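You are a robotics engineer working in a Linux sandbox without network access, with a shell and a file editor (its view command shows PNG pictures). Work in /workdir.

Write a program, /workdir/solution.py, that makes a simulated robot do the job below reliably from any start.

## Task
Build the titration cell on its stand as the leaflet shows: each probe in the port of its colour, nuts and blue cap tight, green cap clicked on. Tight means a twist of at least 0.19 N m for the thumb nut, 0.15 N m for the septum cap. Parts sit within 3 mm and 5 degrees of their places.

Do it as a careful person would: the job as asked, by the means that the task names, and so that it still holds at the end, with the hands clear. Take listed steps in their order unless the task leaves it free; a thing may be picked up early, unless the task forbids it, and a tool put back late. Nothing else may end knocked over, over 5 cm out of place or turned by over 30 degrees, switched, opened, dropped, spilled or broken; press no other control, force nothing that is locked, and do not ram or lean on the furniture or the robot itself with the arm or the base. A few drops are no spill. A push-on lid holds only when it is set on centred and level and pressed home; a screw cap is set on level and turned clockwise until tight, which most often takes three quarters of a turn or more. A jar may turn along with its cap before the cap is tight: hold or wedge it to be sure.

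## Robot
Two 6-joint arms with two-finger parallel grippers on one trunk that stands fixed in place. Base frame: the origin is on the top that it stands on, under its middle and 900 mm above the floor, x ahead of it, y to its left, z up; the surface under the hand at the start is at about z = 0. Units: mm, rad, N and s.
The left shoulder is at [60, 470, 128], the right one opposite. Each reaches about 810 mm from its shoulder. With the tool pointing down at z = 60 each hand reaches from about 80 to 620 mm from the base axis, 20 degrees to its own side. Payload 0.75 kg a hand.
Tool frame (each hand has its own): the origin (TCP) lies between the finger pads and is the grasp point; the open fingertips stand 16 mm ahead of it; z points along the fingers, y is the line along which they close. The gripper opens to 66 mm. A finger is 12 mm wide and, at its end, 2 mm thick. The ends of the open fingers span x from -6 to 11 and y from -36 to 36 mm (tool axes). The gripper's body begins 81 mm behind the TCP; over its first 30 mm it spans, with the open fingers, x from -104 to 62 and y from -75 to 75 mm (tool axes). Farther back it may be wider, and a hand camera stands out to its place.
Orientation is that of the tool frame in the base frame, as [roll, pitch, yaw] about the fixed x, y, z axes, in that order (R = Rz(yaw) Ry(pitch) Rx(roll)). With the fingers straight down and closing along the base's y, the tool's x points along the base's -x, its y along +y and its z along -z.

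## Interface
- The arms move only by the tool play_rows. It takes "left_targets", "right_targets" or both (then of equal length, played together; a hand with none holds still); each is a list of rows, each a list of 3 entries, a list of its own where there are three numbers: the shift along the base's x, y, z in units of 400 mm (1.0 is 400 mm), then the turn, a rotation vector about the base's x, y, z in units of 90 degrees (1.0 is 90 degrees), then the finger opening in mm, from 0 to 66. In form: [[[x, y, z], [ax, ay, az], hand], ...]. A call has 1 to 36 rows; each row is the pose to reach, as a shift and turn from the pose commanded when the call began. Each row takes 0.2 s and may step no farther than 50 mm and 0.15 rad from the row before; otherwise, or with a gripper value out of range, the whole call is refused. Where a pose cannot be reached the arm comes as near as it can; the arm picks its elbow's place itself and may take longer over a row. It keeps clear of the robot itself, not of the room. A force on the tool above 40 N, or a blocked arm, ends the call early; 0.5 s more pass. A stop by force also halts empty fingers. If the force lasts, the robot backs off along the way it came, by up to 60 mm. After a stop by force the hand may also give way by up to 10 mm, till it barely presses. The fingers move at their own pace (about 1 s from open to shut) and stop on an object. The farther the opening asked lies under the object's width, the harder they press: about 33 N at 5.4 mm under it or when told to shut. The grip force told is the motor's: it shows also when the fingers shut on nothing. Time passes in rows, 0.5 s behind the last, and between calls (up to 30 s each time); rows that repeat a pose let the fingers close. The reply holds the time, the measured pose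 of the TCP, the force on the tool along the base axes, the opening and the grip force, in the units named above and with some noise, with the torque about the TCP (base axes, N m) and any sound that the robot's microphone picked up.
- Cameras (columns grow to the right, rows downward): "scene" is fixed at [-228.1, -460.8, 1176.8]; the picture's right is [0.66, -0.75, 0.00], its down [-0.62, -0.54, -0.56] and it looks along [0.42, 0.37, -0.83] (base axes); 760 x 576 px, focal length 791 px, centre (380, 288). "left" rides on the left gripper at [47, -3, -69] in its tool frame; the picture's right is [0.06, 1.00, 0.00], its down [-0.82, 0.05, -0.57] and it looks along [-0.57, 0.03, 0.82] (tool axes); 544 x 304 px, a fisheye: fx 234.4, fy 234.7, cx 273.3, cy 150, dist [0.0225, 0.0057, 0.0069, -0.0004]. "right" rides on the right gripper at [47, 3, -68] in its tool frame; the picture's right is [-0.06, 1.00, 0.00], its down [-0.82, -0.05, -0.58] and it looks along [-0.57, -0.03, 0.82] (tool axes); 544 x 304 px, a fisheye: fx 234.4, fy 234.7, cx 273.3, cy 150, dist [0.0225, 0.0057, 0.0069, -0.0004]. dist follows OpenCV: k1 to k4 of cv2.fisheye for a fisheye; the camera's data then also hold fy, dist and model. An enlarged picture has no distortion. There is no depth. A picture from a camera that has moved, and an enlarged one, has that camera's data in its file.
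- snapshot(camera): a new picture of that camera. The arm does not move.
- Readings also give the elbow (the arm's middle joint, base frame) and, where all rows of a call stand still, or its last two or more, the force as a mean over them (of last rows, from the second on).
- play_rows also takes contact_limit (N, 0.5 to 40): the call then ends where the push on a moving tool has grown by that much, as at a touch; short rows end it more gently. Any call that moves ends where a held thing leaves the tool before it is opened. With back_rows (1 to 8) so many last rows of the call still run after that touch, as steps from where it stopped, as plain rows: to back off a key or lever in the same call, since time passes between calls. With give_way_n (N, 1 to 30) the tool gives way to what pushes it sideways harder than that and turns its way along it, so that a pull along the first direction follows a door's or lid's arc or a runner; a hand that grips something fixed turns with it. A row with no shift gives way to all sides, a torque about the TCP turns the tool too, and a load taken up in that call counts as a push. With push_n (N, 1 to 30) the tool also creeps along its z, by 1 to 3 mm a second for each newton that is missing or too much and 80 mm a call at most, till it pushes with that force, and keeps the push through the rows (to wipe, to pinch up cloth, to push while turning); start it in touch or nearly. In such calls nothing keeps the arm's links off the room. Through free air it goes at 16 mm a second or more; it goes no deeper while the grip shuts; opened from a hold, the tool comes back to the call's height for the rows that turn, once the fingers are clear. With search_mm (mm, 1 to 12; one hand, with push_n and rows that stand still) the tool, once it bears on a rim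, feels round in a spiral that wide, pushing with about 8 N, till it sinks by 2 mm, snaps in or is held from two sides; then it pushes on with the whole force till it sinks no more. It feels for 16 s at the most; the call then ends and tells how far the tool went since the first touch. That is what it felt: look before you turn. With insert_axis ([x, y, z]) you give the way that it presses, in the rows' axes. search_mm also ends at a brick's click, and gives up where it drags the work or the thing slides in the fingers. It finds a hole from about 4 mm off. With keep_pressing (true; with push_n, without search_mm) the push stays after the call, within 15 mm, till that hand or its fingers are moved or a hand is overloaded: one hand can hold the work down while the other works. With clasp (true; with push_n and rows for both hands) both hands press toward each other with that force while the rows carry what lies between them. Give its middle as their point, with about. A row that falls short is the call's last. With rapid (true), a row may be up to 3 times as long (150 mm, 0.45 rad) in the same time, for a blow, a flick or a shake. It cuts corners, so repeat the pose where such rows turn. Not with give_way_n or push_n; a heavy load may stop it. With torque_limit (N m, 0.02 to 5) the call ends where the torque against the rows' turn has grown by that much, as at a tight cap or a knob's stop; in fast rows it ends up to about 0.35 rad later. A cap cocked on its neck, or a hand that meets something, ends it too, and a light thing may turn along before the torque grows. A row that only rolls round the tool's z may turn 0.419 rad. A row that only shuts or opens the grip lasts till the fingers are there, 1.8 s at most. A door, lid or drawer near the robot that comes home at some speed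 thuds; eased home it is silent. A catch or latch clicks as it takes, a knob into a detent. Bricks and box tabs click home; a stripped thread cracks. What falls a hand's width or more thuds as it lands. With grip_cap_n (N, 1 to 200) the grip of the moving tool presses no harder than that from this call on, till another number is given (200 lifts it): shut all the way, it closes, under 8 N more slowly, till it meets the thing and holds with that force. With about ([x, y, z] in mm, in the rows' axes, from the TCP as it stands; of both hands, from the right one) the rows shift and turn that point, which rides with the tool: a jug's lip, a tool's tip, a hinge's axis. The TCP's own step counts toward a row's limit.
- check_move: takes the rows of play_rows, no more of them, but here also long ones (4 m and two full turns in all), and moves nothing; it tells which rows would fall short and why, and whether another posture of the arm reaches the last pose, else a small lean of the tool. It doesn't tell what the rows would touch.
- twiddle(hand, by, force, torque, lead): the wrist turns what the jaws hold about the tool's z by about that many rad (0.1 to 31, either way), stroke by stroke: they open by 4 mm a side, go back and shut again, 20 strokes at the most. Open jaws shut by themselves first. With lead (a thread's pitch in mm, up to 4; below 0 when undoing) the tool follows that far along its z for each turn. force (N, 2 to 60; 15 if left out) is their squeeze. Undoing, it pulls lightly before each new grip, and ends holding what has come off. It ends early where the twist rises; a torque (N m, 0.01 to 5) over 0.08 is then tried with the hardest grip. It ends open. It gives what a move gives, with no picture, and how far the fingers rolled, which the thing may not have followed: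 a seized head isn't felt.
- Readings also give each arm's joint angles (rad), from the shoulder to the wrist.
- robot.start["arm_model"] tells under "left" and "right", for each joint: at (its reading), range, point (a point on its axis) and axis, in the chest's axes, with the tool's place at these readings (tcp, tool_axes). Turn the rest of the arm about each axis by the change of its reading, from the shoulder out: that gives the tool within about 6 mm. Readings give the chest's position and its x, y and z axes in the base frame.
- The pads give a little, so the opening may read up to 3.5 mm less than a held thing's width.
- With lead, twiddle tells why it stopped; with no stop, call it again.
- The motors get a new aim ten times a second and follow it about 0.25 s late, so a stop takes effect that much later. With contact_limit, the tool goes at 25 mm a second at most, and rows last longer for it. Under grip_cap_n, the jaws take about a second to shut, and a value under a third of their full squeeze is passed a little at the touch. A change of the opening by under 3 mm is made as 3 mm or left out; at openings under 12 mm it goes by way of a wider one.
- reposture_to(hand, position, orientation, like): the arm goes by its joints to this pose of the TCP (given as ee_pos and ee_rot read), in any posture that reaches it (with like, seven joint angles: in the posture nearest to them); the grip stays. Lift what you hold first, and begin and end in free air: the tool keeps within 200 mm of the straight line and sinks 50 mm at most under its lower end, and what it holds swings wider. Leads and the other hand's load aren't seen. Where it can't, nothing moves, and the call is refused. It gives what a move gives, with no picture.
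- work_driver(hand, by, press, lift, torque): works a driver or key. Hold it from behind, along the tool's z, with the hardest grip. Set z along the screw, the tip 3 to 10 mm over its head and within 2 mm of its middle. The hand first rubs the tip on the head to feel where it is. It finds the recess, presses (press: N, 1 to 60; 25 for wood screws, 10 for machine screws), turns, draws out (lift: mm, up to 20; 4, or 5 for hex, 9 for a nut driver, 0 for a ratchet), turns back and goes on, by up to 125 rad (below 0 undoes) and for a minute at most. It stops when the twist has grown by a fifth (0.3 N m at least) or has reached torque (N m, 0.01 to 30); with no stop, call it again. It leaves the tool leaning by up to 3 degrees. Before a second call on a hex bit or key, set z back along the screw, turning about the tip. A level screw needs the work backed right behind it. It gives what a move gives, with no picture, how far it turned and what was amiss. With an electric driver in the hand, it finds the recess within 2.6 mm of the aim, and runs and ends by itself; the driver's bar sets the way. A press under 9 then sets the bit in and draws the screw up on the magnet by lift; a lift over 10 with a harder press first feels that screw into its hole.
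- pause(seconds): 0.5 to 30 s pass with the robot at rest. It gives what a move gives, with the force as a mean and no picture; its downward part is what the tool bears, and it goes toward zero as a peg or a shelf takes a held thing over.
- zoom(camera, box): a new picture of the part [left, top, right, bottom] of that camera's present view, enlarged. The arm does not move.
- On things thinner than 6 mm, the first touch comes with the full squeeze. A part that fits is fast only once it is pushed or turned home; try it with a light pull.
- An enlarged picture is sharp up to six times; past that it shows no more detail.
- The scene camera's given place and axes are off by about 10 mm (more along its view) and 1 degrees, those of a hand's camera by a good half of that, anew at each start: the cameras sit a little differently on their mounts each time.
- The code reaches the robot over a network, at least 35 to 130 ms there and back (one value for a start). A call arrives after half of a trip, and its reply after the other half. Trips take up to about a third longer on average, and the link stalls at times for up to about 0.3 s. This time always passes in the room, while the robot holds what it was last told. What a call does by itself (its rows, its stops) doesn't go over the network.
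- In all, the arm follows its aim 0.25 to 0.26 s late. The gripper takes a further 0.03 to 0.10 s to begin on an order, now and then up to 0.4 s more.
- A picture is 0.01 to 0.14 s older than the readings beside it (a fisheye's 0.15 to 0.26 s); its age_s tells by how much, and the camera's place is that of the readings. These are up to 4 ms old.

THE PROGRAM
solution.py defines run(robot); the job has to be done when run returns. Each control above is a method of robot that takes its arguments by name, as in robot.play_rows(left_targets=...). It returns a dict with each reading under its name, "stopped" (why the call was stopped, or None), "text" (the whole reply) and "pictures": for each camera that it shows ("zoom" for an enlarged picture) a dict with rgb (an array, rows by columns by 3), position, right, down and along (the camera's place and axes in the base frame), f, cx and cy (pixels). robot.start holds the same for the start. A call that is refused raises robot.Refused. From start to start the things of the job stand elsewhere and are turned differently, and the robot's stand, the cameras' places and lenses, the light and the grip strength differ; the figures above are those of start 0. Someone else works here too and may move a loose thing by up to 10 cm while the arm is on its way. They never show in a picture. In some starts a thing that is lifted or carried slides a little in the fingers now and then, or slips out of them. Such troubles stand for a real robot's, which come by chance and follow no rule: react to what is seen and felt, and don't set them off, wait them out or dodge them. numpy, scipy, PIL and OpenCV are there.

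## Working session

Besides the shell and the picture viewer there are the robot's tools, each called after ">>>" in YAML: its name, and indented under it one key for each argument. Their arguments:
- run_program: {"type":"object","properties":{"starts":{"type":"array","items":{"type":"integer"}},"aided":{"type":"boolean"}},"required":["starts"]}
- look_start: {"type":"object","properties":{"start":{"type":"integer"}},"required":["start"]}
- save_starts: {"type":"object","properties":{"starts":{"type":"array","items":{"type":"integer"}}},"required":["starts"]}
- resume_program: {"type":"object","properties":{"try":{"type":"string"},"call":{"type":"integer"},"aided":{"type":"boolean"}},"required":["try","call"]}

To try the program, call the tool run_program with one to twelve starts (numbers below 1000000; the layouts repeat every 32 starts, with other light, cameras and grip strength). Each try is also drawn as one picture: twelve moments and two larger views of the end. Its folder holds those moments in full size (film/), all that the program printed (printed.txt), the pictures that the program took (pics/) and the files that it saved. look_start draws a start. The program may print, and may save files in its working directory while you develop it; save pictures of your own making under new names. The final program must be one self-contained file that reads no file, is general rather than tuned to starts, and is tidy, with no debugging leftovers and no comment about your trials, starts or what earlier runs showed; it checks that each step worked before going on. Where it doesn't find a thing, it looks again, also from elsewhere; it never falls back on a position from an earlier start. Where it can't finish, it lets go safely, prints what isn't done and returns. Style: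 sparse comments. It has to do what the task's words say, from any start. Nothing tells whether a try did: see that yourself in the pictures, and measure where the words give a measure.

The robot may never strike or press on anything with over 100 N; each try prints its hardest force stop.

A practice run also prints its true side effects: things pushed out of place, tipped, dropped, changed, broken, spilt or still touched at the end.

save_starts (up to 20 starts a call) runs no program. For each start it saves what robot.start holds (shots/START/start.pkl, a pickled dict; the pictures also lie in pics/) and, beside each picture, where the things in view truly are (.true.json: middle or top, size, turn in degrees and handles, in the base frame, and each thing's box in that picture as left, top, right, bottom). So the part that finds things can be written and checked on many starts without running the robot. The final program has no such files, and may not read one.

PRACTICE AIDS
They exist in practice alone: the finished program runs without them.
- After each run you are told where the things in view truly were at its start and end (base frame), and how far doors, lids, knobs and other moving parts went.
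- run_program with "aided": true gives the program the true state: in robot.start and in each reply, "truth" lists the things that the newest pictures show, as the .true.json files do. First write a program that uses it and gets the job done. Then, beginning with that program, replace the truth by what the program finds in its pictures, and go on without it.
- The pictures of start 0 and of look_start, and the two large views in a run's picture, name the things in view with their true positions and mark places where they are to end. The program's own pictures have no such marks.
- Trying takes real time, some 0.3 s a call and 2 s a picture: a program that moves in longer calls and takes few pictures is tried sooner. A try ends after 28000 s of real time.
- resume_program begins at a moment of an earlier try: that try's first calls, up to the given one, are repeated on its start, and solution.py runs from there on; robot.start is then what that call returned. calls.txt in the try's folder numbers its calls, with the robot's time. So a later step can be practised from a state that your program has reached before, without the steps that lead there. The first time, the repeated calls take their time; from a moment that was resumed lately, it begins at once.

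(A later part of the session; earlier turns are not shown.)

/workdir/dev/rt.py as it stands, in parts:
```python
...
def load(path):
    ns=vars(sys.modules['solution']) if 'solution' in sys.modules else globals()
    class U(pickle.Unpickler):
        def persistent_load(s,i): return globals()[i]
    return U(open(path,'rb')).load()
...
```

```bash
cd /workdir; cat src/35_world.py
```

```text
class Limb:
    """An arm's true pose: its readings, the offsets and sag of its joints, and what these leave over."""
    DOUBT = np.r_[np.array([1.3, 1.3, 1.3, 2, 2, 2]) * DEG, 0, .002, .004, .01, .01, 0]
    SLOP = spread(.25, .25, 1.2, 1.2)

    def __init__(self, belief, side):
        self.side, self.errors, self.width = side, np.zeros(12), 66.0
        belief.enrol(self, 12)
        belief.blend(self.index, np.zeros((12, Belief.SIZE)), self.DOUBT)
        self.read(np.zeros(6))
        self.tool = Frame(belief, self, sigma=self.SLOP)
        self.mount = Frame(belief, self.tool)
        self.last_look = None

    def read(self, q):
        self.q, self.load = q, gravity_load(chain(self.side, q))
        self.nudge(0)

    def nudge(self, change):
        self.errors = self.errors + change
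        self.angles = self.q + self.errors[:6] + self.errors[6:] * self.load
        self.frames = chain(self.side, self.angles)
        self.T = self.frames[-1]

    def jacobian(self):
        J, twists = GROUND.jacobian(), joint_twists(self.frames)
        J[:, self.index] = np.hstack([twists, twists * self.load])
        return J

    def as_read(self, angles):
        return angles - self.errors[:6] - self.errors[6:] * gravity_load(chain(self.side, angles))

    def allows(self, angles, spare=SPARE):
        if angles is None:
            return False
        q = (angles - self.errors[:6]) * (SIDES[self.side], 1, 1, 1, 1, 1)
        return (q > LOWEST + spare).all() and (q < HIGHEST - spare).all()

    def age(self):
        """What a picture told of the leftover error fades as the arm moves away."""
        if self.last_look is not None:
            moved = pose_miss(self.last_look, self.T)
            keep = np.exp(-(norm(moved[3:]) + 200 * norm(moved[:3]) + 1) / 600)
            self.tool.local = exp(log(self.tool.local) * keep)
            self.tool.loosen(self.SLOP * np.sqrt(1 - keep ** 2), keep)
        self.last_look = self.T

    def bodies(self):
        return [(UPPER_ARM, self.frames[1]), (FOREARM, self.frames[2]), (HAND, self.tool.T)]


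class Thing(Frame):
    def __init__(self, belief, kind):
        super().__init__(belief)
        self.kind, self.tilt, self.tilt_votes = kind, 0, {}
        self.known, self.snapped, self.credit = False, False, 0
        self.origin, self.haunts = None, {}
        self.votes = np.zeros(TELLTALES[kind][0]) if kind in TELLTALES else np.array([np.inf, 0])

    @property
    def shape(self):
        return TOPPLED[self.kind][self.tilt] if self.tilt else SHAPES[self.kind]

    @property
    def certainty(self):
        """How much more speaks for its believed turn than for one that looks alike."""
        return self.votes[0] - self.votes[1:].max()

    @property
    def fitted(self):
        return isinstance(self.parent, Thing) and self.parent.kind != "rack"

    @property
    def held(self):
        return self.parent is not GROUND and not isinstance(self.parent, Thing)

    @property
    def middle(self):
        return carry(self.T, self.shape.middle)

    @property
    def base(self):
        """The lowest of the things that carry it."""
        return self.parent.base if isinstance(self.parent, Thing) else self

    def unsettle(self):
        """Allows for its having been nudged."""
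        lift = .02 if self.parent is GROUND else 1
        self.loosen(spread(4 * lift, 5 * (self.shape.turn > 0), 5, 2.5 * lift))


LEAFLET_LEAN = 30 * DEG
LEAFLET = Shape([Solid([(x, y, z) for x in (-213, 213)
                        for y, z in ((-4, 0), (150, 267), (157, 265), (195, 0))])])
# How dark the leaflet is printed, in squares of 17 mm.
LEAFLET_PRINT = np.array([list(row) for row in (
    "244544444443311111111110 233444344443322111221111 211243124422244113431232 "
    "111212343224413334314511 135423675225423555324521 256523444335424656424521 "
    "333323234423334455433321 322242114521254224642211 237411231212322253213411 "
    "136411452125732397225511 135311452356654676424521 322231221344455556522311 "
    "321251011521112234542111 113111015940011126874101 115210015851001017984000 "
    "013211025651000017774000 114431112321111123333111 ").split()], np.float32)
TABLE = np.array([(x, y, 0.0) for x in range(60, 900, 160) for y in range(-640, 641, 160)])

# Round stand-ins by which the large things are found before their turn is known.
BLOBS = {kind: Shape([drum(radius, 0, height, .1, colour)]) for kind, radius, height, colour in
         (("stand", 92, 30, BEIGE), ("rack", 130, 4, GREY), ("head", 60, 14, GREY))}
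BLOBS["glass"] = glass_shape(GREEN * 7)
LOADED_RACK = Shape(SHAPES["rack"].solids, [SHAPES[kind].edges + np.outer(np.eye(6)[0], slot)
                                            for kind, slot in SLOTS.items()], 2 * np.pi)
# The rack's flat mat hides nothing.
OCCLUDERS = SHAPES | {"rack": Shape(SHAPES["rack"].solids[1:])}
# How much of its outline a thing has to show to be found.
NEEDED = dict.fromkeys(SHAPES, .72) | {"stand": .55, "rack": .62, "head": .65, "glass": .48}
COVERS = {"centring ring": "glass", "glass": "seal ring", "cross": "seal ring", "septum": "blue cap"}
Find = namedtuple("Find", "score match T tilt doubt")


class World:
    """Where everything is, as far as the pictures have shown."""

    def __init__(self):
        self.belief = Belief()
        self.limbs = {side: Limb(self.belief, side) for side in SIDES}
        self.scene, self.camera = Frame(self.belief), Frame(self.belief)
        self.things = [Thing(self.belief, kind) for kind in SHAPES for _ in range(3 if kind == "nut" else 1)]
        self.leaflet, self.leaflet_score = None, 0.0
        self.balance, self.picture, self.source = {}, None, None

    def __getitem__(self, kind):
        return next(thing for thing in self.things if thing.kind == kind)

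    def group(self, thing):
        return [other for other in self.things if other is thing or other.rides_on(thing)]

    def declare(self, thing, known):
        for member in self.group(thing):
            member.known, member.credit, member.tilt_votes = known, 1, {}

    def marker(self, thing):
        """What a thing is best known by: the stand hides under its head."""
        return self["head"] if self["head"].fitted and thing is self["stand"] else thing

    def fixtures(self):
        out = [(MAST, np.eye(4))] + [(FOOT, pose(shoulder(side) * (1, 1, 0))) for side in SIDES]
        return out + ([] if self.leaflet is None else [(LEAFLET, self.leaflet)])

    def take_in(self, source, data):
        """Makes a picture the present one."""
        first = source not in self.balance
        if first:
            self.balance[source] = balance_of(data["rgb"])
        self.picture, self.source = Picture(data, self.balance[source]), source
        stated = self.picture.stated
        if source == "scene":
            if first:
                self.scene.reset(GROUND, stated, np.r_[np.full(3, .7 * DEG), 8, 8, 13])
            self.camera.reset(self.scene, np.eye(4), np.r_[np.full(3, 1e-4), .1, .1, .5])
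            return
        limb = self.limbs[source]
        if first:
            limb.stated_mount = inv(chain(source, limb.q)[-1]) @ stated
            limb.mount.reset(limb.tool, limb.stated_mount, np.r_[np.full(3, .4 * DEG), 4.5, 4, 7.5])
        limb.read(follow(source, limb.q, stated @ inv(limb.stated_mount)))
        limb.age()
        self.camera.reset(limb.mount, np.eye(4), np.r_[np.full(3, 3e-4), .05, .05, .05])

    def blockers(self, thing):
        out = [(shape, T, 8) for shape, T in self.fixtures()]
        for side, limb in self.limbs.items():
            own = side == self.source
            out += [(shape, T, 8) for shape, T in limb.bodies()[:1 if own else 3]]
            out.append((finger_shapes(round(limb.width)), limb.tool.T, .5 if own else 3))
        out += [(OCCLUDERS[other.kind], other.T, -.5 if other.parent is thing or thing.parent is other else 1)
                for other in self.things if other.known and other is not thing
                and (thing.kind, other.kind) != ("cross", "glass")]
        back = inv(self.camera.T)
        return [(shape, back @ T, grow) for shape, T, grow in out]

    def match(self, frame, shape, blockers, doubt=0.0):
        T, J = self.belief.relate(self.camera, frame)
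        return Match(self.picture, shape, T, J @ self.belief.P @ J.T + np.diag(np.ones(6) * doubt ** 2), blockers)

    def accept(self, frame, match):
        T, J = self.belief.relate(self.camera, frame)
        offset = log(inv(T) @ match.guess)
        floor = .08 + .25 * T[2, 3] / match.picture.f
        blur = np.linalg.inv(np.eye(6) + match.info * spread(.15, .1, floor, floor) ** 2)
        pull = (match.info + match.prior) @ match.twist + match.info @ offset
        self.belief.correct(J, blur @ match.info, blur @ pull)

    def see_fingers(self):
        limb = self.limbs[self.source]
        match = self.match(limb.tool, fingertips(limb.width), [])
        if match.score > .78 and match.surprise < 30:
            self.accept(limb.tool, match)
        return match

    def track(self, thing):
        """Looks for a known thing where it is believed to be; a loose one that is missing there loses credit."""
        match = self.match(thing, self.looks(thing), self.blockers(thing))
        vague = np.sqrt(np.diag(match.spread)[3:].sum()) > 15
        needed = NEEDED[thing.kind] - (0 if thing.kind == "glass" else .08 if vague or match.shape.reverse > 0 else .17)
        match.seen = match.score > needed and match.surprise < 30 and match.shown > (.4 if vague else .15)
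        match.missed = not match.seen and match.shown > .4
        if match.seen:
            self.accept(thing, match)
            thing.credit = np.clip(thing.credit + (match.shown > .4), 0, 3)
            self.vote(thing)
        elif match.shown > .7 and match.score < needed - .1 and thing.parent is GROUND and len(self.group(thing)) == 1:
            thing.credit -= 1
        return match

    def vote(self, thing):
        """Weighs the turns in which a thing looks alike, and turns it round if another has more for it."""
        if thing.certainty > 3 or thing.held:
            return
        count, marks = TELLTALES[thing.kind]
        turns = [rot(EZ * 2 * np.pi * k / count) for k in range(count)]
        T, blockers = inv(self.camera.T) @ thing.T, self.blockers(thing)
        doubt = np.diag(spread(.2, 1.5, 2, 1) ** 2)
        matches = [Match(self.picture, marks, T @ turn, doubt, blockers) for turn in turns]
        thing.votes += [(match.score - .3) * match.shown for match in matches]
        best = thing.votes.argmax()
        if best:
            thing.base.reset(GROUND, thing.base.T @ turns[best], spread(.15, 3, 6, .2))
            thing.votes = np.roll(thing.votes, -best)

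    def track_all(self):
        """Tracks the things that show most clearly first."""
        known = [thing for thing in self.things if thing.known and self.looks(thing)]
        return {thing: self.track(thing) for thing in sorted(
            known, key=lambda t: (t.kind in ("stand", "glass", "cross"), -t.shape.radius))}

    def looks(self, thing):
        """The shape by which a thing is tracked in the present picture, or None where it shows too poorly."""
        near, cover = self.source != "scene", COVERS.get(thing.kind)
        if cover and thing.fitted and self[cover].fitted:
            return None
        if thing.fitted and thing.kind in PROBE_TOPS:
            return PROBE_TOPS[thing.kind]
        if thing.kind not in ("glass", "cross") or thing.parent is GROUND and not near:
            return thing.shape
        if not near or thing.held:
            return None
        if thing.kind == "glass":
            return GLASS_FLOOR if thing.fitted and self["cross"].parent is not GROUND else GLASS_RIM
        return CROSS_TOP if thing.fitted else CROSS_NEAR

    def ground_at(self, thing, place):
        """Height at which a thing rests at a place, and the doubt of its pose there."""
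        rack, size = self["rack"], thing.shape.width / 2
        if rack.known and thing is not rack:
            outside = (abs(carry(inv(rack.T), place)[:2]) - (125, 110)).max()
            if outside < -size - 10:
                return 4.0, spread(.3, 0, 0, .3)
            if outside < size + 10:
                return 2.0, spread(min(8, 110 / size), 0, 0, 2)
        return 0.0, spread(.15, 0, 0, .2)

    def scan(self, shape, cells, reach, step):
        """Poses on the table, within reach of the cells, at which the picture looks most like the shape."""
        picture, back, found = self.picture, inv(self.camera.T), []
        side = np.arange(-reach, reach + step / 2, step)
        shifts = np.stack(np.meshgrid(side, side, [0]), -1).reshape(-1, 3)
        for cell in cells:
            middle = cell + EZ * shape.middle[2]
            slides = picture.pixel(carry(back, middle + shifts))
            if not (picture.inside(slides).any() and 60 < carry(back, middle)[2] < picture.f * shape.radius / 6):
                continue
            slides = (slides - picture.pixel(carry(back, middle))).astype(np.float32)
            for yaw in np.arange(0, shape.turn + 1e-3, 2 * step / shape.radius):
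                T = back @ pose(cell, EZ * yaw)
                points, normals, colours = shape.outline(inv(T)[:3, 3], 24 + int(shape.radius / 4))
                uv, normals, scale = picture.project(T, points, normals)
                uv = uv.astype(np.float32)[:, None] + slides
                score = picture.support(uv, normals, colours, max(1, .6 * step * np.median(scale)))
                score = score.mean(0).reshape(len(side), -1)
                peaks = np.flatnonzero((score == cv2.dilate(score, np.ones((7, 7)))) & (score > .2))
                found += [(score.flat[i], cell + shifts[i], yaw) for i in peaks]
        return [entry[1:] for entry in sorted(found, key=lambda entry: -entry[0])[:200]]

    def is_free(self, thing, place):
        """Whether the thing could stand there without being inside another."""
        height = 1.5 if thing.shape.width > 70 else 8
        points = place + np.vstack([circle(.3 * thing.shape.width, height, n=6), height * EZ])
        others = [(t.shape, t.T) for t in self.things if t.known and t is not thing] + self.fixtures()
        return not any(norm(carry(T, shape.middle) - place) < shape.radius + thing.shape.radius
                       and shape.distance(carry(inv(T), points)).min() < 0 for shape, T in others)

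    def discover(self, thing, cells=TABLE):
        """Searches the present picture for a thing whose place is not known."""
        marker = self.marker(thing)
        offset = inv(thing.T) @ marker.T
        shape = LOADED_RACK if thing.kind == "rack" else SHAPES[marker.kind]
        blockers, back = self.blockers(thing), inv(self.camera.T)
        step, reach = np.clip(shape.radius / 6, 2.8, 7.5), 80
        probes = shape.surface(8)[thin(len(shape.surface(8)), 30)]

        def best(found, count):
            return list(islice(((place, yaw) for place, yaw in found if self.is_free(marker, place) and in_view(
                self.picture, back @ pose(place, EZ * yaw), probes, blockers).mean() > .4), count))

        blob = BLOBS.get(marker.kind)
        found = self.scan(blob or shape, cells + EZ * offset[2, 3], reach, blob.radius / 5 if blob else step)
        if blob and shape.turn:
            found = self.scan(shape, [place for place, _ in best(found, 3)], blob.radius / 2.5, step)
        places = best(found, 6)
        for shapes, count, margin in (({0: shape}, 6, 0), (TOPPLED.get(thing.kind, {}), 3, .08)):
            finds = [self.best_find(thing, tilt, shapes[tilt], *place, step * .7)
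                     for tilt in shapes for place in places[:count]]
            finds = [find for find in finds if find.score > NEEDED[marker.kind] + margin]
            if finds:
                self.adopt(thing, max(finds, key=lambda find: find.score))
                return True
        return False

    def best_find(self, thing, tilt, shape, place, yaw, side):
        """The best match of a thing that rests within about side of a place: upright, or toppled to any side."""
        kind, blockers, back = self.marker(thing).kind, self.blockers(thing), inv(self.camera.T)
        height, doubt = self.ground_at(thing, place)

        def suppose(turn):
            T = pose(place + EZ * height, EZ * turn)
            ray = inv(back @ T)[:3, 3] * .02
            wide = np.diag((doubt + spread(1, (12 if tilt else 5) * (shape.turn > 0), side, 1)) ** 2)
            wide[3:, 3:] += np.outer(ray, ray)
            match = Match(self.picture, shape, back @ T, wide, blockers)
            likely = (match.score and match.surprise < 40 and norm(match.twist[:2]) < 20 * DEG
                      and (kind not in ("nut", "centring ring") or match.is_black()))
            score = match.score * min(1, match.shown + (.5 if kind in BLOBS else .3))
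            return Find(score * likely, match, T, tilt, doubt)

        turns = np.arange(0, shape.turn + 1e-3, 33 * DEG) if tilt else [yaw]
        return max(map(suppose, turns), key=lambda find: find.score)

    def adopt(self, thing, find):
        marker, thing.tilt = self.marker(thing), find.tilt
        doubt = find.doubt + spread(0, 15 * (thing.shape.turn > 0), 80, 0)
        thing.reset(GROUND, find.T @ inv(marker.T) @ thing.T, doubt)
        self.accept(marker, find.match)
        if thing.kind == "rack":
            for kind, slot in SLOTS.items():
                if self[kind].parent is GROUND:
                    self[kind].reset(thing, pose(slot), spread(1, 0, 1, .3))
                    self[kind].haunts[thing] = pose(slot)
        self.declare(thing, True)
        if marker.kind in TELLTALES:
            marker.votes[:] = 0
            self.vote(marker)

    def reconsider(self, thing):
        """Adds up how well close pictures show a small part upright or toppled. Tells whether that changes its pose."""
        if thing.kind not in TOPPLED or thing.parent is not GROUND:
            return False
        finds = [self.best_find(thing, tilt, shape, thing.middle * (1, 1, 0), 0, 2.5)
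                 for tilt, shape in ({0: SHAPES[thing.kind]} | TOPPLED[thing.kind]).items()]
        if max(find.score for find in finds) < NEEDED[thing.kind]:
            return False
        votes = {find.tilt: thing.tilt_votes.get(find.tilt, 0) + find.score - .05 * (find.tilt > 0) for find in finds}
        find = max(finds, key=lambda find: votes[find.tilt])
        turned = thing.shape.turn and abs(yaw_of(inv(thing.T) @ self.camera.T @ find.match.T)) > 25 * DEG
        changed = find.score > NEEDED[thing.kind] + .05 * (find.tilt > 0) and (find.tilt != thing.tilt or turned)
        if changed:
            self.adopt(thing, find)
        thing.tilt_votes = votes
        return changed

    def discover_all(self, credit=0):
        """Searches for the leaflet, and for the things that are unknown or have less than that credit."""
        self.find_leaflet()
        for thing in self.things:
            if thing.parent is GROUND and thing.kind not in SLOTS and not (thing.known and thing.credit >= credit):
                self.discover(thing)

    def is_surveyed(self):
        return self.leaflet is not None and all(t.known and t.credit > 1 and t.certainty > .4 for t in self.things)

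    def recover(self, thing, guesses, doubt):
        """Searches the present picture for a missing thing in some likely poses, each given with its parent."""
        def suppose(guess):
            thing.reset(*guess, doubt)
            return self.match(thing, self.looks(thing) or thing.shape, self.blockers(thing))

        last = thing.parent, thing.local
        found = [(match.score - match.surprise / 300, guess) for guess in guesses for match in [suppose(guess)]
                 if match.score > NEEDED[thing.kind] - .08 and match.shown > .3 and match.surprise < 30]
        if found:
            self.accept(thing, suppose(max(found, key=lambda entry: entry[0])[1]))
            self.declare(thing, True)
        else:
            thing.reset(*last, doubt)
        return bool(found)

    def find_leaflet(self):
        """Slides the leaflet's print over planes that lean as it does. Later pictures count for more."""
        picture, back = self.picture, inv(self.camera.T)
        self.leaflet_score = max(self.leaflet_score - .01, .53)
        rows, columns = LEAFLET_PRINT.shape
        across, up = np.meshgrid(np.arange(-700, 700, 8.67), (rows - np.arange(rows)) * 17.46)
        for yaw, depth in product(np.radians([a + b for a in (-90, 90) for b in range(-24, 25, 3)]),
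                                  range(-900, 900, 8)):
            T = rot(EZ * yaw) @ pose(EY * depth)
            if not 150 < T[0, 3] < 900 or inv(back @ T)[:3, 3] @ (0, -np.cos(LEAFLET_LEAN), .5) < 100:
                continue
            points = np.stack([across, up * np.sin(LEAFLET_LEAN), up * np.cos(LEAFLET_LEAN)], -1)
            uv = picture.pixel(carry(back @ T, points))
            dark = -picture.sample(uv, int(np.clip(np.log2(12 * picture.f / norm((back @ T)[:3, 3])), 0, 4))).sum(-1)
            dark = np.maximum(dark - np.percentile(dark, 30), 0) ** .5
            for half in (0, 1):
                score = cv2.matchTemplate(dark[:, half::2].copy(), LEAFLET_PRINT ** .5, cv2.TM_CCOEFF_NORMED)[0]
                if score.max() > self.leaflet_score:
                    middle = across[0, half::2][score.argmax():][:columns].mean()
                    self.leaflet, self.leaflet_score = T @ pose(EX * middle), score.max()
```

```bash
cd /workdir; grep -n "class Seat" -B3 -A110 src/45_plan.py; grep -n "class Hold" -B2 -A70 src/45_plan.py | head -120; ls dev; cat dev/log.py
```

```text
209-        yield follow(side, q, backed(chain(side, q)[-1], 90, slant))
210-
211-
212:class Seat:
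213-    """Where a part of a kind is let go. It comes down from column above that, may first touch at mouth, has entered
214-    at inside, is pressed with push, may stand high by slack while it is held, and has some play sideways."""
215-
216-    def __init__(self, kind, parent, nominal, mouth=0.0, column=0.0, inside=None, push=6.0, slack=4.0, play=.7,
217-                 thread=None, glass=None):
218-        self.kind, self.parent, self.nominal, self.thread, self.glass = kind, parent, nominal, thread, glass
219-        self.mouth, self.column, self.inside = mouth, max(column, mouth + 28), inside or mouth - min(mouth, 7) / 2
220-        self.push, self.slack, self.play = push, slack, play
221-        self.sunk, self.keyed, self.snaps = (kind == name and parent is not GROUND
222-                                             for name in ("cross", "head", "green cap"))
223-        self.hold = INTO_GLASS if self.sunk else ONTO_TUBE if self.snaps else HOLDS[kind]
224-
225-    def local(self, height=0.0):
226-        """The pose on the parent. A part enters the glass on its axis and ends halfway to that of the stand."""
227-        share = 1 if height > self.mouth > 0 else .5
228-        aside = self.glass.local[:3, 3] * (share, share, 0) if self.glass else 0
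229-        return pose(aside + EZ * height) @ self.nominal
230-
231-    @property
232-    def T(self):
233-        return self.parent.T @ self.local()
234-
235-    def turns(self, grip):
236-        """The turns about the seat's axis that a part in this grip may be given."""
237-        if self.sunk:
238-            return [rot(EZ * (np.arctan2(-y, -x) - yaw_of(grip))) for x, y in RODS]
239-        return [rot(EZ * yaw * DEG) for yaw in range(0, 360, 360 if self.keyed else 15)]
240-
241-    def offset(self, thing):
242-        """A part's tilt, its distance from the seat's axis (or both axes) and its height above the seat."""
243-        T, axes = inv(self.T) @ thing.T, [self.glass, self.parent] if self.glass else [self]
244-        return angle_between(T[:3, 2], EZ), max(norm((inv(axis.T) @ thing.T)[:2, 3]) for axis in axes), T[2, 3]
245-
246-    def guides(self, thing):
247-        tilt, aside, height = self.offset(thing)
248-        return self.mouth and tilt < 10 * DEG and aside < 4 and height < self.inside
249-
250-    def has(self, thing):
251-        if not thing.fitted or self.thread:
252-            return thing.fitted and self.guides(thing)
253-        if self.snaps:
254-            return thing.snapped
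255-        tilt, aside, height = self.offset(thing)
256-        return tilt < 4.5 * DEG and aside < 2.5 - .3 * self.sunk and height + tilt * thing.shape.width / 4 < 2.8
257-
258-
259-def seats(world):
260-    """The parts' seats, in the leaflet's order."""
261-    stand, glass, head = world["stand"], world["glass"], world["head"]
262-
263-    def on(kind, parent, z, at=(0, 0), **more):
264-        return Seat(kind, parent, pose((*at, z)), **more)
265-
266-    return [on("centring ring", stand, DECK + 1, mouth=6, column=130),
267-            on("glass", stand, DECK + 1, mouth=17, column=130, inside=4, play=1.5),
268-            on("cross", stand, DECK + 5, column=120, push=0, play=1.7, glass=glass),
269-            on("seal ring", stand, HEAD_HEIGHT - 13, mouth=8, column=55, inside=2, push=0, play=1.2, glass=glass),
270-            on("head", stand, HEAD_HEIGHT - 1, mouth=29, push=8),
271-            *[on("nut", stand, ROD_TOP - 8, rod, mouth=8, slack=5, thread=Thread(1, 5.55, .3)) for rod in RODS],
272-            on("septum", head, 25.5, mouth=7, push=16),
273-            on("blue cap", head, 27, mouth=13, slack=8, thread=Thread(3, 1.4, .26)),
274-            *[on(kind, head, PLATE - depth, PORTS[kind], mouth=depth, push=8) for kind, depth in
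275-              (("drain tube", 66), ("dosing tip", 66), ("electrode", 66), ("drying tube", 13))],
276-            on("green cap", world["drying tube"], 71, mouth=9, push=24)]
277-
278-
279-def room_for(world, side, thing, parent, moved={}):
280-    """The room without a part that is taken from parent or set on it. See INTO_GLASS for the cross."""
281-    gone = [thing] + [world["glass"], parent] * (thing.kind == "cross" and parent is not GROUND)
282-    return Room(world, side, {**moved, **dict.fromkeys(gone)})
283-
284-
285-def plan_picks(world, thing, start, hold, keyed=False, moved={}):
286-    """Yields ways to take a thing at start, the most upright first; if keyed, one for each turn about it."""
287-    rooms = {side: Room(world, side, {**moved, thing: None}) for side in SIDES if reach(side, start[:3, 3]) < 830}
288-    for (slope, grips), side in product(hold.ways(), rooms):
289-        for choice in [[grip] for grip in grips] if keyed else [grips]:
290-            stance = rooms[side].stance([start @ grip for grip in choice], hold.opening, hold.lift, hold.care)
291-            if stance:
292-                yield Plan(slope + stance.cost, side, hold, slope, choice[stance.index])
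293-
294-
295-def plan_place(world, thing, picks, seat, failed=(), moved={}):
296-    """The best of the picks with which the thing can be set on the seat, or None."""
297-    rooms, best = {side: room_for(world, side, thing, seat.parent, moved) for side in SIDES}, None
298-    for plan in picks:
299-        if best and plan.slope >= best.cost:
300-            break
301-        failures = sum((other.side, other.slope, other.hold) == (plan.side, plan.slope, plan.hold) for other in failed)
302-        stance = failures < 3 and rooms[plan.side].stance(
303-            [seat.T @ turn @ plan.grip for turn in seat.turns(plan.grip)],
304-            plan.hold.width + plan.hold.release, seat.column, plan.hold.care if seat.parent is not GROUND else 1)
305-        if stance and not (best and best.cost <= plan.cost + stance.cost + 14 * failures):
306-            best = plan._replace(cost=plan.cost + stance.cost + 14 * failures)
307-    return best
308-
309-
310-def plan_transfer(world, thing, start, seat, hold, failed=(), moved={}):
311-    """The best plan by which one arm takes the thing from start to its seat, or None."""
312-    return plan_place(world, thing, plan_picks(world, thing, start, hold, seat.keyed, moved), seat, failed, moved)
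313-
314-
315-def plan_turn(world, thing):
316-    """The arm that can spin its upright hand round a nut or a cap."""
317-    hold, plans = HOLDS[thing.kind], []
318-    grips = hold.grips()
319-    for care, (side, limb) in product((1, .3), world.limbs.items()):
320-        room = Room(world, side, {thing: None})
321-        stance = room.stance([thing.T @ grip for grip in grips], hold.opening, TURNING_LIFT, care)
322-        if stance:
10-
11-@dataclass(frozen=True)
12:class Hold:
13-    """How a part is pinched: its width there, the height of the fingertips and their offsets from its axis,
14-    the hand's angles to choose from (degrees), and the share of the usual margins that is kept.
15-    A tilted hand reaches less deep over a high rim, as the wall curves into its way."""
16-    width: float
17-    tips: float
18-    wall: float = 0.0
19-    rim: float = 0.0
20-    back: float = 0.0
21-    pad: float = 2.0
22-    spare: float = 22.0
23-    release: float = 8.0
24-    lift: float = 70.0
25-    step: int = 15
26-    tilts: tuple = TILTS
27-    leans: tuple = (0,)
28-    skews: tuple = (0,)
29-    care: float = 1.0
30-
31-    @property
32-    def opening(self):
33-        return self.width + self.spare
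34-
35-    def grips(self, tilt=0, lean=0, skew=0, wall=1):
36-        """Poses of the tool in the part's frame, all round the part."""
37-        tilt, lean = tilt * DEG, lean * DEG
38-        tips = max(self.tips, 3 + abs(lean) * self.width / 2, self.rim - 22 / np.tan(tilt + .2))
39-        ahead = 7 * np.sin(tilt) * (self.rim > 0) - self.back
40-        height = tips + 8 * np.cos(tilt) + (9.5 - self.pad) * np.sin(tilt)
41-        slope = rot(EZ * skew * DEG) @ rot(EX * lean) @ rot(-EY * tilt) @ DOWN @ pose((-self.pad, 0, 8 - TIP))
42-        return [rot(EZ * yaw * DEG) @ pose((ahead, wall * self.wall, height)) @ slope
43-                for yaw in range(0, 360, self.step)]
44-
45-    def ways(self):
46-        """How far the hand slopes, with its grips, the most upright first."""
47-        ways = product(self.tilts, self.leans, self.skews, (1, -1) if self.wall else (1,))
48-        return sorted(((way[0] + 2 * norm(way[1:3], 1), self.grips(*way)) for way in ways),
49-                      key=lambda way: way[0])
50-
51-    def finer(self):
52-        return replace(self, tilts=tuple(range(self.tilts[0], self.tilts[-1] + 1, 4)), care=.4,
53-                       spare=self.spare if self.wall else min(self.spare, 12), step=self.step if self.back else 10)
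54-
55-    def cramped(self, shape, care=.4):
56-        """For a part that only has to be got out of a corner."""
57-        return replace(self.finer(), tilts=(*range(0, 48, 6), 48, 51, 54, 57), lift=38, care=care,
58-                       skews=(0, -18, 18) if self.back else (0,),
59-                       leans=tuple(range(-24, 25, 8)) if shape.width < 45 else (0,))
60-
61-
62-HOLDS = {
63-    "centring ring": Hold(8.2, 7.5, wall=34.7, spare=16),
64-    "glass": Hold(3, 58, wall=45.7, rim=81.3, spare=18, lift=60),
65-    "cross": Hold(10, 3, back=16, pad=3.5, spare=14, step=90),
66-    "seal ring": Hold(11, 3, wall=44.5, spare=16),
67-    "head": Hold(21, PLATE + 2.5),
68-    "nut": Hold(26.4, 3.5, pad=0, spare=18),
69-    "septum": Hold(19.4, 7),
70-    "blue cap": Hold(31.3, 4, pad=0, spare=18),
71-    "drain tube": Hold(14, 88, spare=12, lift=82, tilts=STEEP),
72-    "dosing tip": Hold(14, 88, spare=12, lift=82, tilts=STEEP),
73-    "electrode": Hold(16, 88, spare=12, lift=82, tilts=STEEP),
74-    "drying tube": Hold(24.2, 50, spare=12, lift=50, tilts=STEEP),
75-    "green cap": Hold(24.8, 3, spare=18),
76-}
77-# The fingers reach the bottom of the glass only nearly shut, and with the hand turned to pass between the rods.
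78-INTO_GLASS = Hold(10, 4.5, back=-14, pad=3.5, spare=12, release=4, lift=120, step=90, tilts=(13,))
79-# The fingers open farther than the tube can lean, so that the cap cannot stay on one of them.
80-ONTO_TUBE = replace(HOLDS["green cap"], release=30)
81-TURNING_LIFT = 36.0
82-ROD = Hold(6, 54, back=-8, spare=26, lift=60, tilts=STEEP)
a5.py
a6.py
base0.py
build.py
c1.pkl
c1.py
c2.py
c3.pkl
c3.py
cl.py
cmp.py
coll.pkl
coll.py
crops.py
cross.py
cx1.pkl
cx1.py
cx2.py
d1.py
d2.py
d3.py
d4.py
d4pose.py
dims.py
dry.py
e.py
e1.py
e2.py
e3.py
e4.py
e5.py
e6.py
e7.py
e8.py
exp_cap.py
f1.py
fl.py
force0.py
g1.py
g2.py
g3.py
g4.pkl
g4.py
g5.py
g6.py
gl.py
guard.pkl
h1.py
h2.py
h3.py
hx.py
k1.py
lay.py
lay2.py
lg.sh
lib.py
log.py
m0.py
m1.py
m2.py
m3.py
nm1.pkl
nm1.py
nm2.py
p1.py
p2.py
p3.py
p4.py
p5.py
p6.py
p7.py
pk.py
pk2.py
pt.py
pv.py
q1.py
rc.py
right.py
rp.py
rt.py
rx.py
s1.py
s2.py
s3.py
s4.py
s5.py
s6.py
scenecams.pkl
slides.py
sm.sh
stack.py
sub.py
sv.py
t1.py
t10.py
t2.py
t3.py
t4.py
t5.py
t6.py
t7.py
t8.py
t9.py
tilts.py
torq.py
tq2.py
tz.py
v1.py
v2.py
v3.py
vis0.py
worlds.pkl
worlds.py
x1.pkl
x1.py
x2.py
x3.py
x4.py
y1.py
y2.py
# ---- development logging
import os, pickle, time, re, traceback
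np.set_printoptions(suppress=True, precision=2, linewidth=200)
NAMES={'cell stirrer stand':'stand','centring ring':'centring ring','glass titration cell':'glass','stirring cross':'cross','seal ring':'seal ring','cell head':'head','rubber septum':'septum','drying tube':'drying tube','platinum electrode':'electrode','dosing tip':'dosing tip','drain tube':'drain tube','thumb nut':'nut','septum cap':'blue cap','vent cap':'green cap','probe holder':'rack'}
class D: n=0; truth=[]; f=None; job=None; stop_after=None; resume=None; pic=0; rgb=None; ms=[]; t0=time.time(); calls=[]; focus=None; brief=[]
def note(*a):
    if D.f is None: D.f=open('log.txt','w')
    print('%3d'%D.n,*[('%.2f'%x if isinstance(x,float) else x) for x in a],file=D.f,flush=True)
def tru(th):
    c=[u for u in D.truth if NAMES.get(u['name'])==th.kind]
    if not c: return ''
    u=min(c,key=lambda u:norm(np.array(u['centre'])-th.middle))
    return 'true %s tilt%d z%s est-true %s'%(np.array(u['centre']),u['tilt'],u['foot_top_z'],(th.middle-u['centre']).round(1))
class Proxy:
    def __init__(s,r): s.r=r; s.start=r.start; s.Refused=r.Refused; D.truth=r.start.get('truth',[])
    def __getattr__(s,name):
        def f(**k):
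            D.n+=1; rep=getattr(s.r,name)(**k)
            if rep.get('truth'):
                new=rep['truth']; names={u['name'] for u in new}; D.truth=new+[u for u in D.truth if u['name'] not in names]
            if name in('zoom','snapshot'):
                D.rgb=next(iter(rep['pictures'].values()))['rgb']; D.box=k.get('box')
            else:
                side=k.get('hand') or ('left' if 'left_targets' in k else 'right'); rows=k.get(side+'_targets',[])
                extra=[l for l in rep['text'].split('\n') if not re.match(r'(t|left_.*|right_.*|chest.*|stopped):|\w+ joints allow',l)]
                note('   .',name[:4],side[0],len(rows),'t%.0f'%rep['t'],'p',np.array(rep[side+'_ee_pos']),'F',np.array(rep[side+'_ft_force']),'Mz',rep[side+'_moment'][2],'q%.2f'%rep[side+'_joint angles'][6],'w',rep[side+'_width'],rep[side+'_grasp_force'],rep['stopped'] or '',' | '.join(extra)[:400])
            D.calls.append((name,k,{a:b for a,b in rep.items() if a!='pictures'}))
            return rep
        return f
def wrap_(cls,name,before=None,after=None):
    old=getattr(cls,name)
    def new(self,*a,**k):
        if before: before(self,*a,**k)
        r=old(self,*a,**k)
        if after: after(self,r,*a,**k)
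        return r
    setattr(cls,name,new)
def _tracked(W,ms):
    img=np.ascontiguousarray(D.rgb[...,::-1])
    for m in list(ms.values())+D.ms:
        if m.count<12 or not hasattr(m,'fits') or len(m.fits)!=len(m.points): continue
        for u,f in zip(m.picture.project(m.T,m.points,m.normals)[0],m.fits):
            if (abs(u)<5000).all(): cv2.circle(img,tuple(int(x) for x in np.round(u*16)),10,(0,255,0) if f>.5 else (255,0,255),-1,cv2.LINE_AA,4)
    os.makedirs('ov',exist_ok=True); cv2.putText(img,str(D.n),(3,14),0,.5,(0,0,255),2); cv2.imwrite('ov/%03d.jpg'%D.n,img)
    note('   #',W.source[0],'f%d'%W.picture.f,*['fing%d/%d'%(m.score*100,m.surprise) for m in D.ms],*['%s%d/%d%s'%(t.kind[:4],m.score*100,m.surprise,'' if m.seen else '!(%d)'%(m.shown*100)) for t,m in ms.items() if m.count>=12]); D.ms=[]
    th=D.focus
    if th is not None and th.known:
        s=tru(th)
        if isinstance(th.parent,Frame) and not isinstance(th.parent,Thing) and D.grip is not None: s+=' inhand %s'%(log(D.grip@th.local)*[57,57,57,1,1,1]).round(1)
        note('     ',th.kind,s, '| stand',tru(W['stand'])[-18:])
wrap_(World,'track_all',after=_tracked)
wrap_(World,'recover',after=lambda W,r,th,*a:note('RECOVER',th.kind,r))
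wrap_(World,'see_fingers',after=lambda W,m:D.ms.append(m))
wrap_(World,'discover',after=lambda W,r,th,*a,**k: r and note('found',th.kind,th.middle,tru(th)))
def _pick(J,arm,th,plan): D.focus,D.grip=th,plan.grip; note('PICK',th.kind,arm.side,'slope %d%s'%(plan.slope,'*'*(plan.hold.care<1)),th.middle.round())
wrap_(Hands,'approach',before=_pick)
wrap_(Hands,'place',before=lambda J,arm,seat,hold:note('PLACE',arm.held.kind,seat.T[:3,3]))
wrap_(Hands,'turn',before=lambda J,th,thread,*a:note('TURN',th.kind,*a))
wrap_(Lookout,'find',before=lambda J,th:note('FIND',th.kind))
def _fit(J,seat):
    J.seat=seat
    note('STEP',seat.kind,'real %.0f cpu %.0f'%(time.time()-D.t0,time.process_time()))
    _save(J)
    if D.stop_after is not None and len(J.todo)<=D.stop_after: raise Trouble('dev stop')
def _save(J):
    pickle.dump(D.calls,open('calls.pkl','wb'))
    keep=J.robot,J.lenses,J.world.picture; J.robot=J.world.picture=None; J.lenses={k:{a:v[a] for a in('f','cx','cy')} for k,v in J.lenses.items()}
    for a in J.arms.values(): a.robot=None
    import sys,io
    class P(pickle.Pickler):
        def persistent_id(s,o):
            if o is GROUND: return 'GROUND'
            if isinstance(o,type) and globals().get(o.__name__) is o: return o.__name__
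    with open('ck_%03d.pkl'%D.n,'wb') as f: P(f).dump(J)
    J.robot,J.lenses,J.world.picture=keep
    for a in J.arms.values(): a.robot=J.robot
wrap_(Job,'fit',before=_fit)
for _n in('bring_stand','bring_rack','return_rack'): wrap_(Job,_n,before=lambda J,*a,**k:_save(J))
wrap_(Hands,'slide',before=lambda J,g:(setattr(D,'W',J.world),note('SLIDE',(g-J.world['rack'].T)[:2,3])))
wrap_(Arm,'haul',before=lambda a,g,*k:note('HAUL',pose_miss(a.limb.tool.T,g)[3:],tru(D.W['stand'])),after=lambda a,r,g,*k:note('HAULED',pose_miss(a.limb.tool.T,g)[3:],tru(D.W['stand'])))
wrap_(Hands,'pull',before=lambda J,d:setattr(D,'W',J.world))
def _trouble(self,*a): Exception.__init__(self,*a); note('trouble',*a)
Trouble.__init__=_trouble
def _place(J,arm,seat,hold): D.seat=seat; D.arm=arm
wrap_(Hands,'place',before=_place)
def _off(tag):
    return lambda arm,*a,**k: arm.held and note(tag,D.seat.offset(arm.held)[2])
wrap_(Arm,'press',before=_off('entered'))
wrap_(Arm,'feel_for_hole',before=_off('FEEL'),after=lambda a,r,n:_off('entered')(a))
wrap_(Arm,'relax',before=_off('seated'))
def _look(J,r,*a,**k): D.sights=getattr(D,'sights',[])[-1:]+[r]
wrap_(Lookout,'look',after=_look)
wrap_(Hands,'inspect',after=lambda J,r,arm,th:note('ended',[(th in s.seen,th in s.missed) for s in D.sights],log(inv(J.seat.local())@th.local)*(57,57,57,1,1,1)))
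wrap_(Arm,'screw',after=lambda a,r,*k:note('turned',r[0]/2/np.pi,r[1]))
_plan_drag=plan_drag
def plan_drag(W,*a):
    d=_plan_drag(W,*a); st=W['stand']
    if d: note('DRAG',d.rod[:2].round(),d.shift[:2],[t.kind for t in d.blocking],st.T[:2,3].round(),round(yaw_of(st.T)/DEG))
    return d
_oldfit=Job.fit
def _skipfit(J,seat):
    try: return _oldfit(J,seat)
    except Trouble as t:
        note('SKIPPED',seat.kind,t)
        if not getattr(D,'skip',0) or any(a.held for a in J.arms.values()) or 'dev stop' in str(t) or seat.thread: raise
Job.fit=_skipfit
def load_job(path,robot):
    class U(pickle.Unpickler):
        def persistent_load(s,i): return globals()[i]
    J=U(open(path,'rb')).load(); J.robot=robot; J.world.source=None
    for a in J.arms.values(): a.robot=robot
    for t in J.world.things: vars(t).setdefault('tilt',0); vars(t).setdefault('tilt_votes',{})
    J.seats=seats(J.world); J.todo=[next(n for n in J.seats if n.kind==s.kind and norm(n.nominal[:2,3]-vars(s).get('local',vars(s).get('nominal'))[:2,3])<1) for s in J.todo]
    return J
_run=run
def run(robot):
    robot=Proxy(robot)
    try:
        if D.resume:
            D.n=int(D.resume.split('_')[-1][:-4]); J=load_job(D.resume,robot)
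            try:
                J.build()
            except Trouble as t: print('Stopped:',t)
            print('left',J.finish())
        else: _run(robot)
    except Exception: note(traceback.format_exc()); print(traceback.format_exc()[-600:])
    print('calls',D.n,'cpu %.0f real %.0f'%(time.process_time(),time.time()-D.t0),*D.brief)
    pickle.dump(D.calls,open('calls.pkl','wb'))
D.finds={}
wrap_(World,'best_find',after=lambda W,r,th,tilt,*a:D.finds.update({tilt:round(r.score*100)}))
wrap_(World,'reconsider',before=lambda W,*a:setattr(D,'finds',{}),after=lambda W,r,th:D.finds and note('   rests',th.kind,D.finds,{k:round(v*100) for k,v in th.tilt_votes.items()}))
import sys
wrap_(World,'adopt',after=lambda W,r,th,f:note('ADOPT',th.kind,'tilt',th.tilt,'yaw %.0f'%(yaw_of(th.T)/DEG),th.middle.round(),tru(th)) if th.kind in TOPPLED else None)
wrap_(Hands,'set_upright',before=lambda J,th:(_save(J),note('RIGHT',th.kind,th.tilt,th.middle.round())),after=lambda J,r,th:note('RIGHTED',th.kind,th.tilt,th.middle.round()))
wrap_(Hands,'let_go',before=lambda J,arm:(setattr(D,'seat',Seat('nut',GROUND,np.eye(4))),note('LETGO',arm.held.middle.round(1),'hand tilt %.0f'%(angle_between(arm.limb.tool.T[:3,2],-EZ)/DEG),arm.limb.angles)))
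```

```bash
cd /workdir; ls -d runs/*/ | wc -l; ls runs/*/calls.pkl | wc -l; ls runs/*/calls.pkl | tail -70 | sed 's/runs.//; s/.calls.pkl//' | tr '\n' ' '; python - <<'E'
import pickle,glob
f=sorted(glob.glob('runs/*/calls.pkl'))
for g in f[::-1]:
    c=pickle.load(open(g,'rb'))
    t=[r for n,k,r in c if r.get('truth')]
    if len(t)>100:
        print(g,len(c),len(t)); 
        for u in t[-1]['truth']: print(u)
        break
E
cat dev/stack.py | head -40
```

```text
184
100
032_start14 032_start15 032_start17 032_start3 032_start4 033_start1 033_start10 033_start11 033_start12 033_start13 033_start15 033_start18 033_start36 033_start5 033_start6 033_start7 033_start9 036_start11 036_start16 036_start19 036_start2 036_start35 036_start37 036_start42 036_start46 036_start47 036_start49 036_start50 036_start8 037_start64 037_start65 037_start67 037_start68 037_start70 037_start71 037_start73 037_start76 037_start77 037_start79 037_start81 037_start82 038_start100 038_start66 038_start69 038_start72 038_start74 038_start75 038_start76 038_start78 038_start80 038_start82 038_start83 038_start99 043_start116 043_start123 043_start155 043_start20 043_start27 044_start116 044_start148 044_start155 044_start180 044_start187 044_start219 047_start155 047_start262 047_start276 047_start283 048_start276 048_start283 runs/048_start283/calls.pkl 112 112
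{'name': 'cell stirrer stand', 'centre': [386.0, -60.0, 77.0], 'size': [160.0, 170.0, 153.0], 'yaw': -177.0, 'tilt': 0, 'foot_top_z': [0.0, 153.0]}
{'name': 'centring ring', 'centre': [432.0, 132.0, 8.0], 'size': [78.0, 78.0, 16.0], 'yaw': 162.0, 'tilt': 0, 'foot_top_z': [0.0, 16.0]}
{'name': 'glass titration cell', 'centre': [141.0, 44.0, 41.0], 'size': [94.0, 94.0, 82.0], 'yaw': -167.0, 'tilt': 0, 'foot_top_z': [0.0, 82.0]}
{'name': 'stirring cross', 'centre': [95.0, -206.0, 6.0], 'size': [38.0, 38.0, 12.0], 'yaw': 5.0, 'tilt': 0, 'foot_top_z': [0.0, 12.0]}
{'name': 'seal ring', 'centre': [161.0, 273.0, 6.0], 'size': [100.0, 100.0, 12.0], 'yaw': 128.0, 'tilt': 0, 'foot_top_z': [0.0, 12.0]}
{'name': 'cell head', 'centre': [544.0, 298.0, 16.0], 'size': [138.0, 131.0, 32.0], 'yaw': -62.0, 'tilt': 0, 'foot_top_z': [0.0, 32.0]}
{'name': 'rubber septum', 'centre': [333.0, -335.0, 11.0], 'size': [20.0, 20.0, 14.0], 'yaw': 180.0, 'tilt': 0, 'foot_top_z': [4.0, 18.0]}
{'name': 'drying tube', 'centre': [420.0, -270.0, 101.0], 'size': [24.0, 24.0, 80.0], 'yaw': -90.0, 'tilt': 0, 'foot_top_z': [61.0, 141.0]}
{'name': 'platinum electrode', 'centre': [420.0, -370.0, 67.0], 'size': [16.0, 16.0, 118.0], 'yaw': -90.0, 'tilt': 0, 'foot_top_z': [8.0, 126.0]}
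{'name': 'dosing tip', 'centre': [420.0, -320.0, 63.0], 'size': [14.0, 14.0, 110.0], 'yaw': -90.0, 'tilt': 0, 'foot_top_z': [8.0, 118.0]}
{'name': 'drain tube', 'centre': [420.0, -220.0, 63.0], 'size': [14.0, 14.0, 110.0], 'yaw': -90.0, 'tilt': 0, 'foot_top_z': [8.0, 118.0]}
{'name': 'thumb nut', 'centre': [491.0, -635.0, 9.0], 'size': [26.0, 26.0, 17.0], 'yaw': -82.0, 'tilt': 0, 'foot_top_z': [0.0, 17.0]}
{'name': 'thumb nut', 'centre': [515.0, -527.0, 9.0], 'size': [26.0, 26.0, 17.0], 'yaw': -67.0, 'tilt': 0, 'foot_top_z': [0.0, 17.0]}
{'name': 'thumb nut', 'centre': [548.0, -403.0, 9.0], 'size': [26.0, 26.0, 17.0], 'yaw': 118.0, 'tilt': 0, 'foot_top_z': [0.0, 17.0]}
{'name': 'septum cap', 'centre': [490.0, -236.0, 11.0], 'size': [31.0, 31.0, 21.0], 'yaw': -117.0, 'tilt': 0, 'foot_top_z': [0.0, 21.0]}
{'name': 'vent cap', 'centre': [501.0, -348.0, 10.0], 'size': [25.0, 25.0, 19.0], 'yaw': 44.0, 'tilt': 0, 'foot_top_z': [0.0, 19.0]}
import pickle,sys,numpy as np
for run in sys.argv[1:]:
    calls=pickle.load(open('/workdir/runs/%s/calls.pkl'%run,'rb')); st={}; last=None; print(run)
    for n,(name,k,rep) in enumerate(calls,1):
        if name not in('zoom','snapshot'): continue
        now={u['name']:np.array(u['centre']) for u in rep.get('truth') or []}
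        st.update(now)
        s=st.get('cell stirrer stand')
        if s is None or 'cell stirrer stand' not in now: continue
        o=[]
        for nm,z in(('centring ring',46),('glass titration cell',79),('stirring cross',48),('seal ring',119)):
            o.append('%s(%d,%d)'%(nm[:4],*(now[nm]-s)[:2]) if nm in now and abs(now[nm][2]-z)<2 and np.hypot(*(now[nm]-s)[:2])<15 else '')
        line=(tuple(s[:2]),o)
        if any(o) and (last is None or line[0]!=last[0] or any(a and a!=b for a,b in zip(o,last[1]))):
            print('  ',n,s[:2],*o)
            last=(line[0],[a or b for a,b in zip(o,last[1] if last else o)])
```

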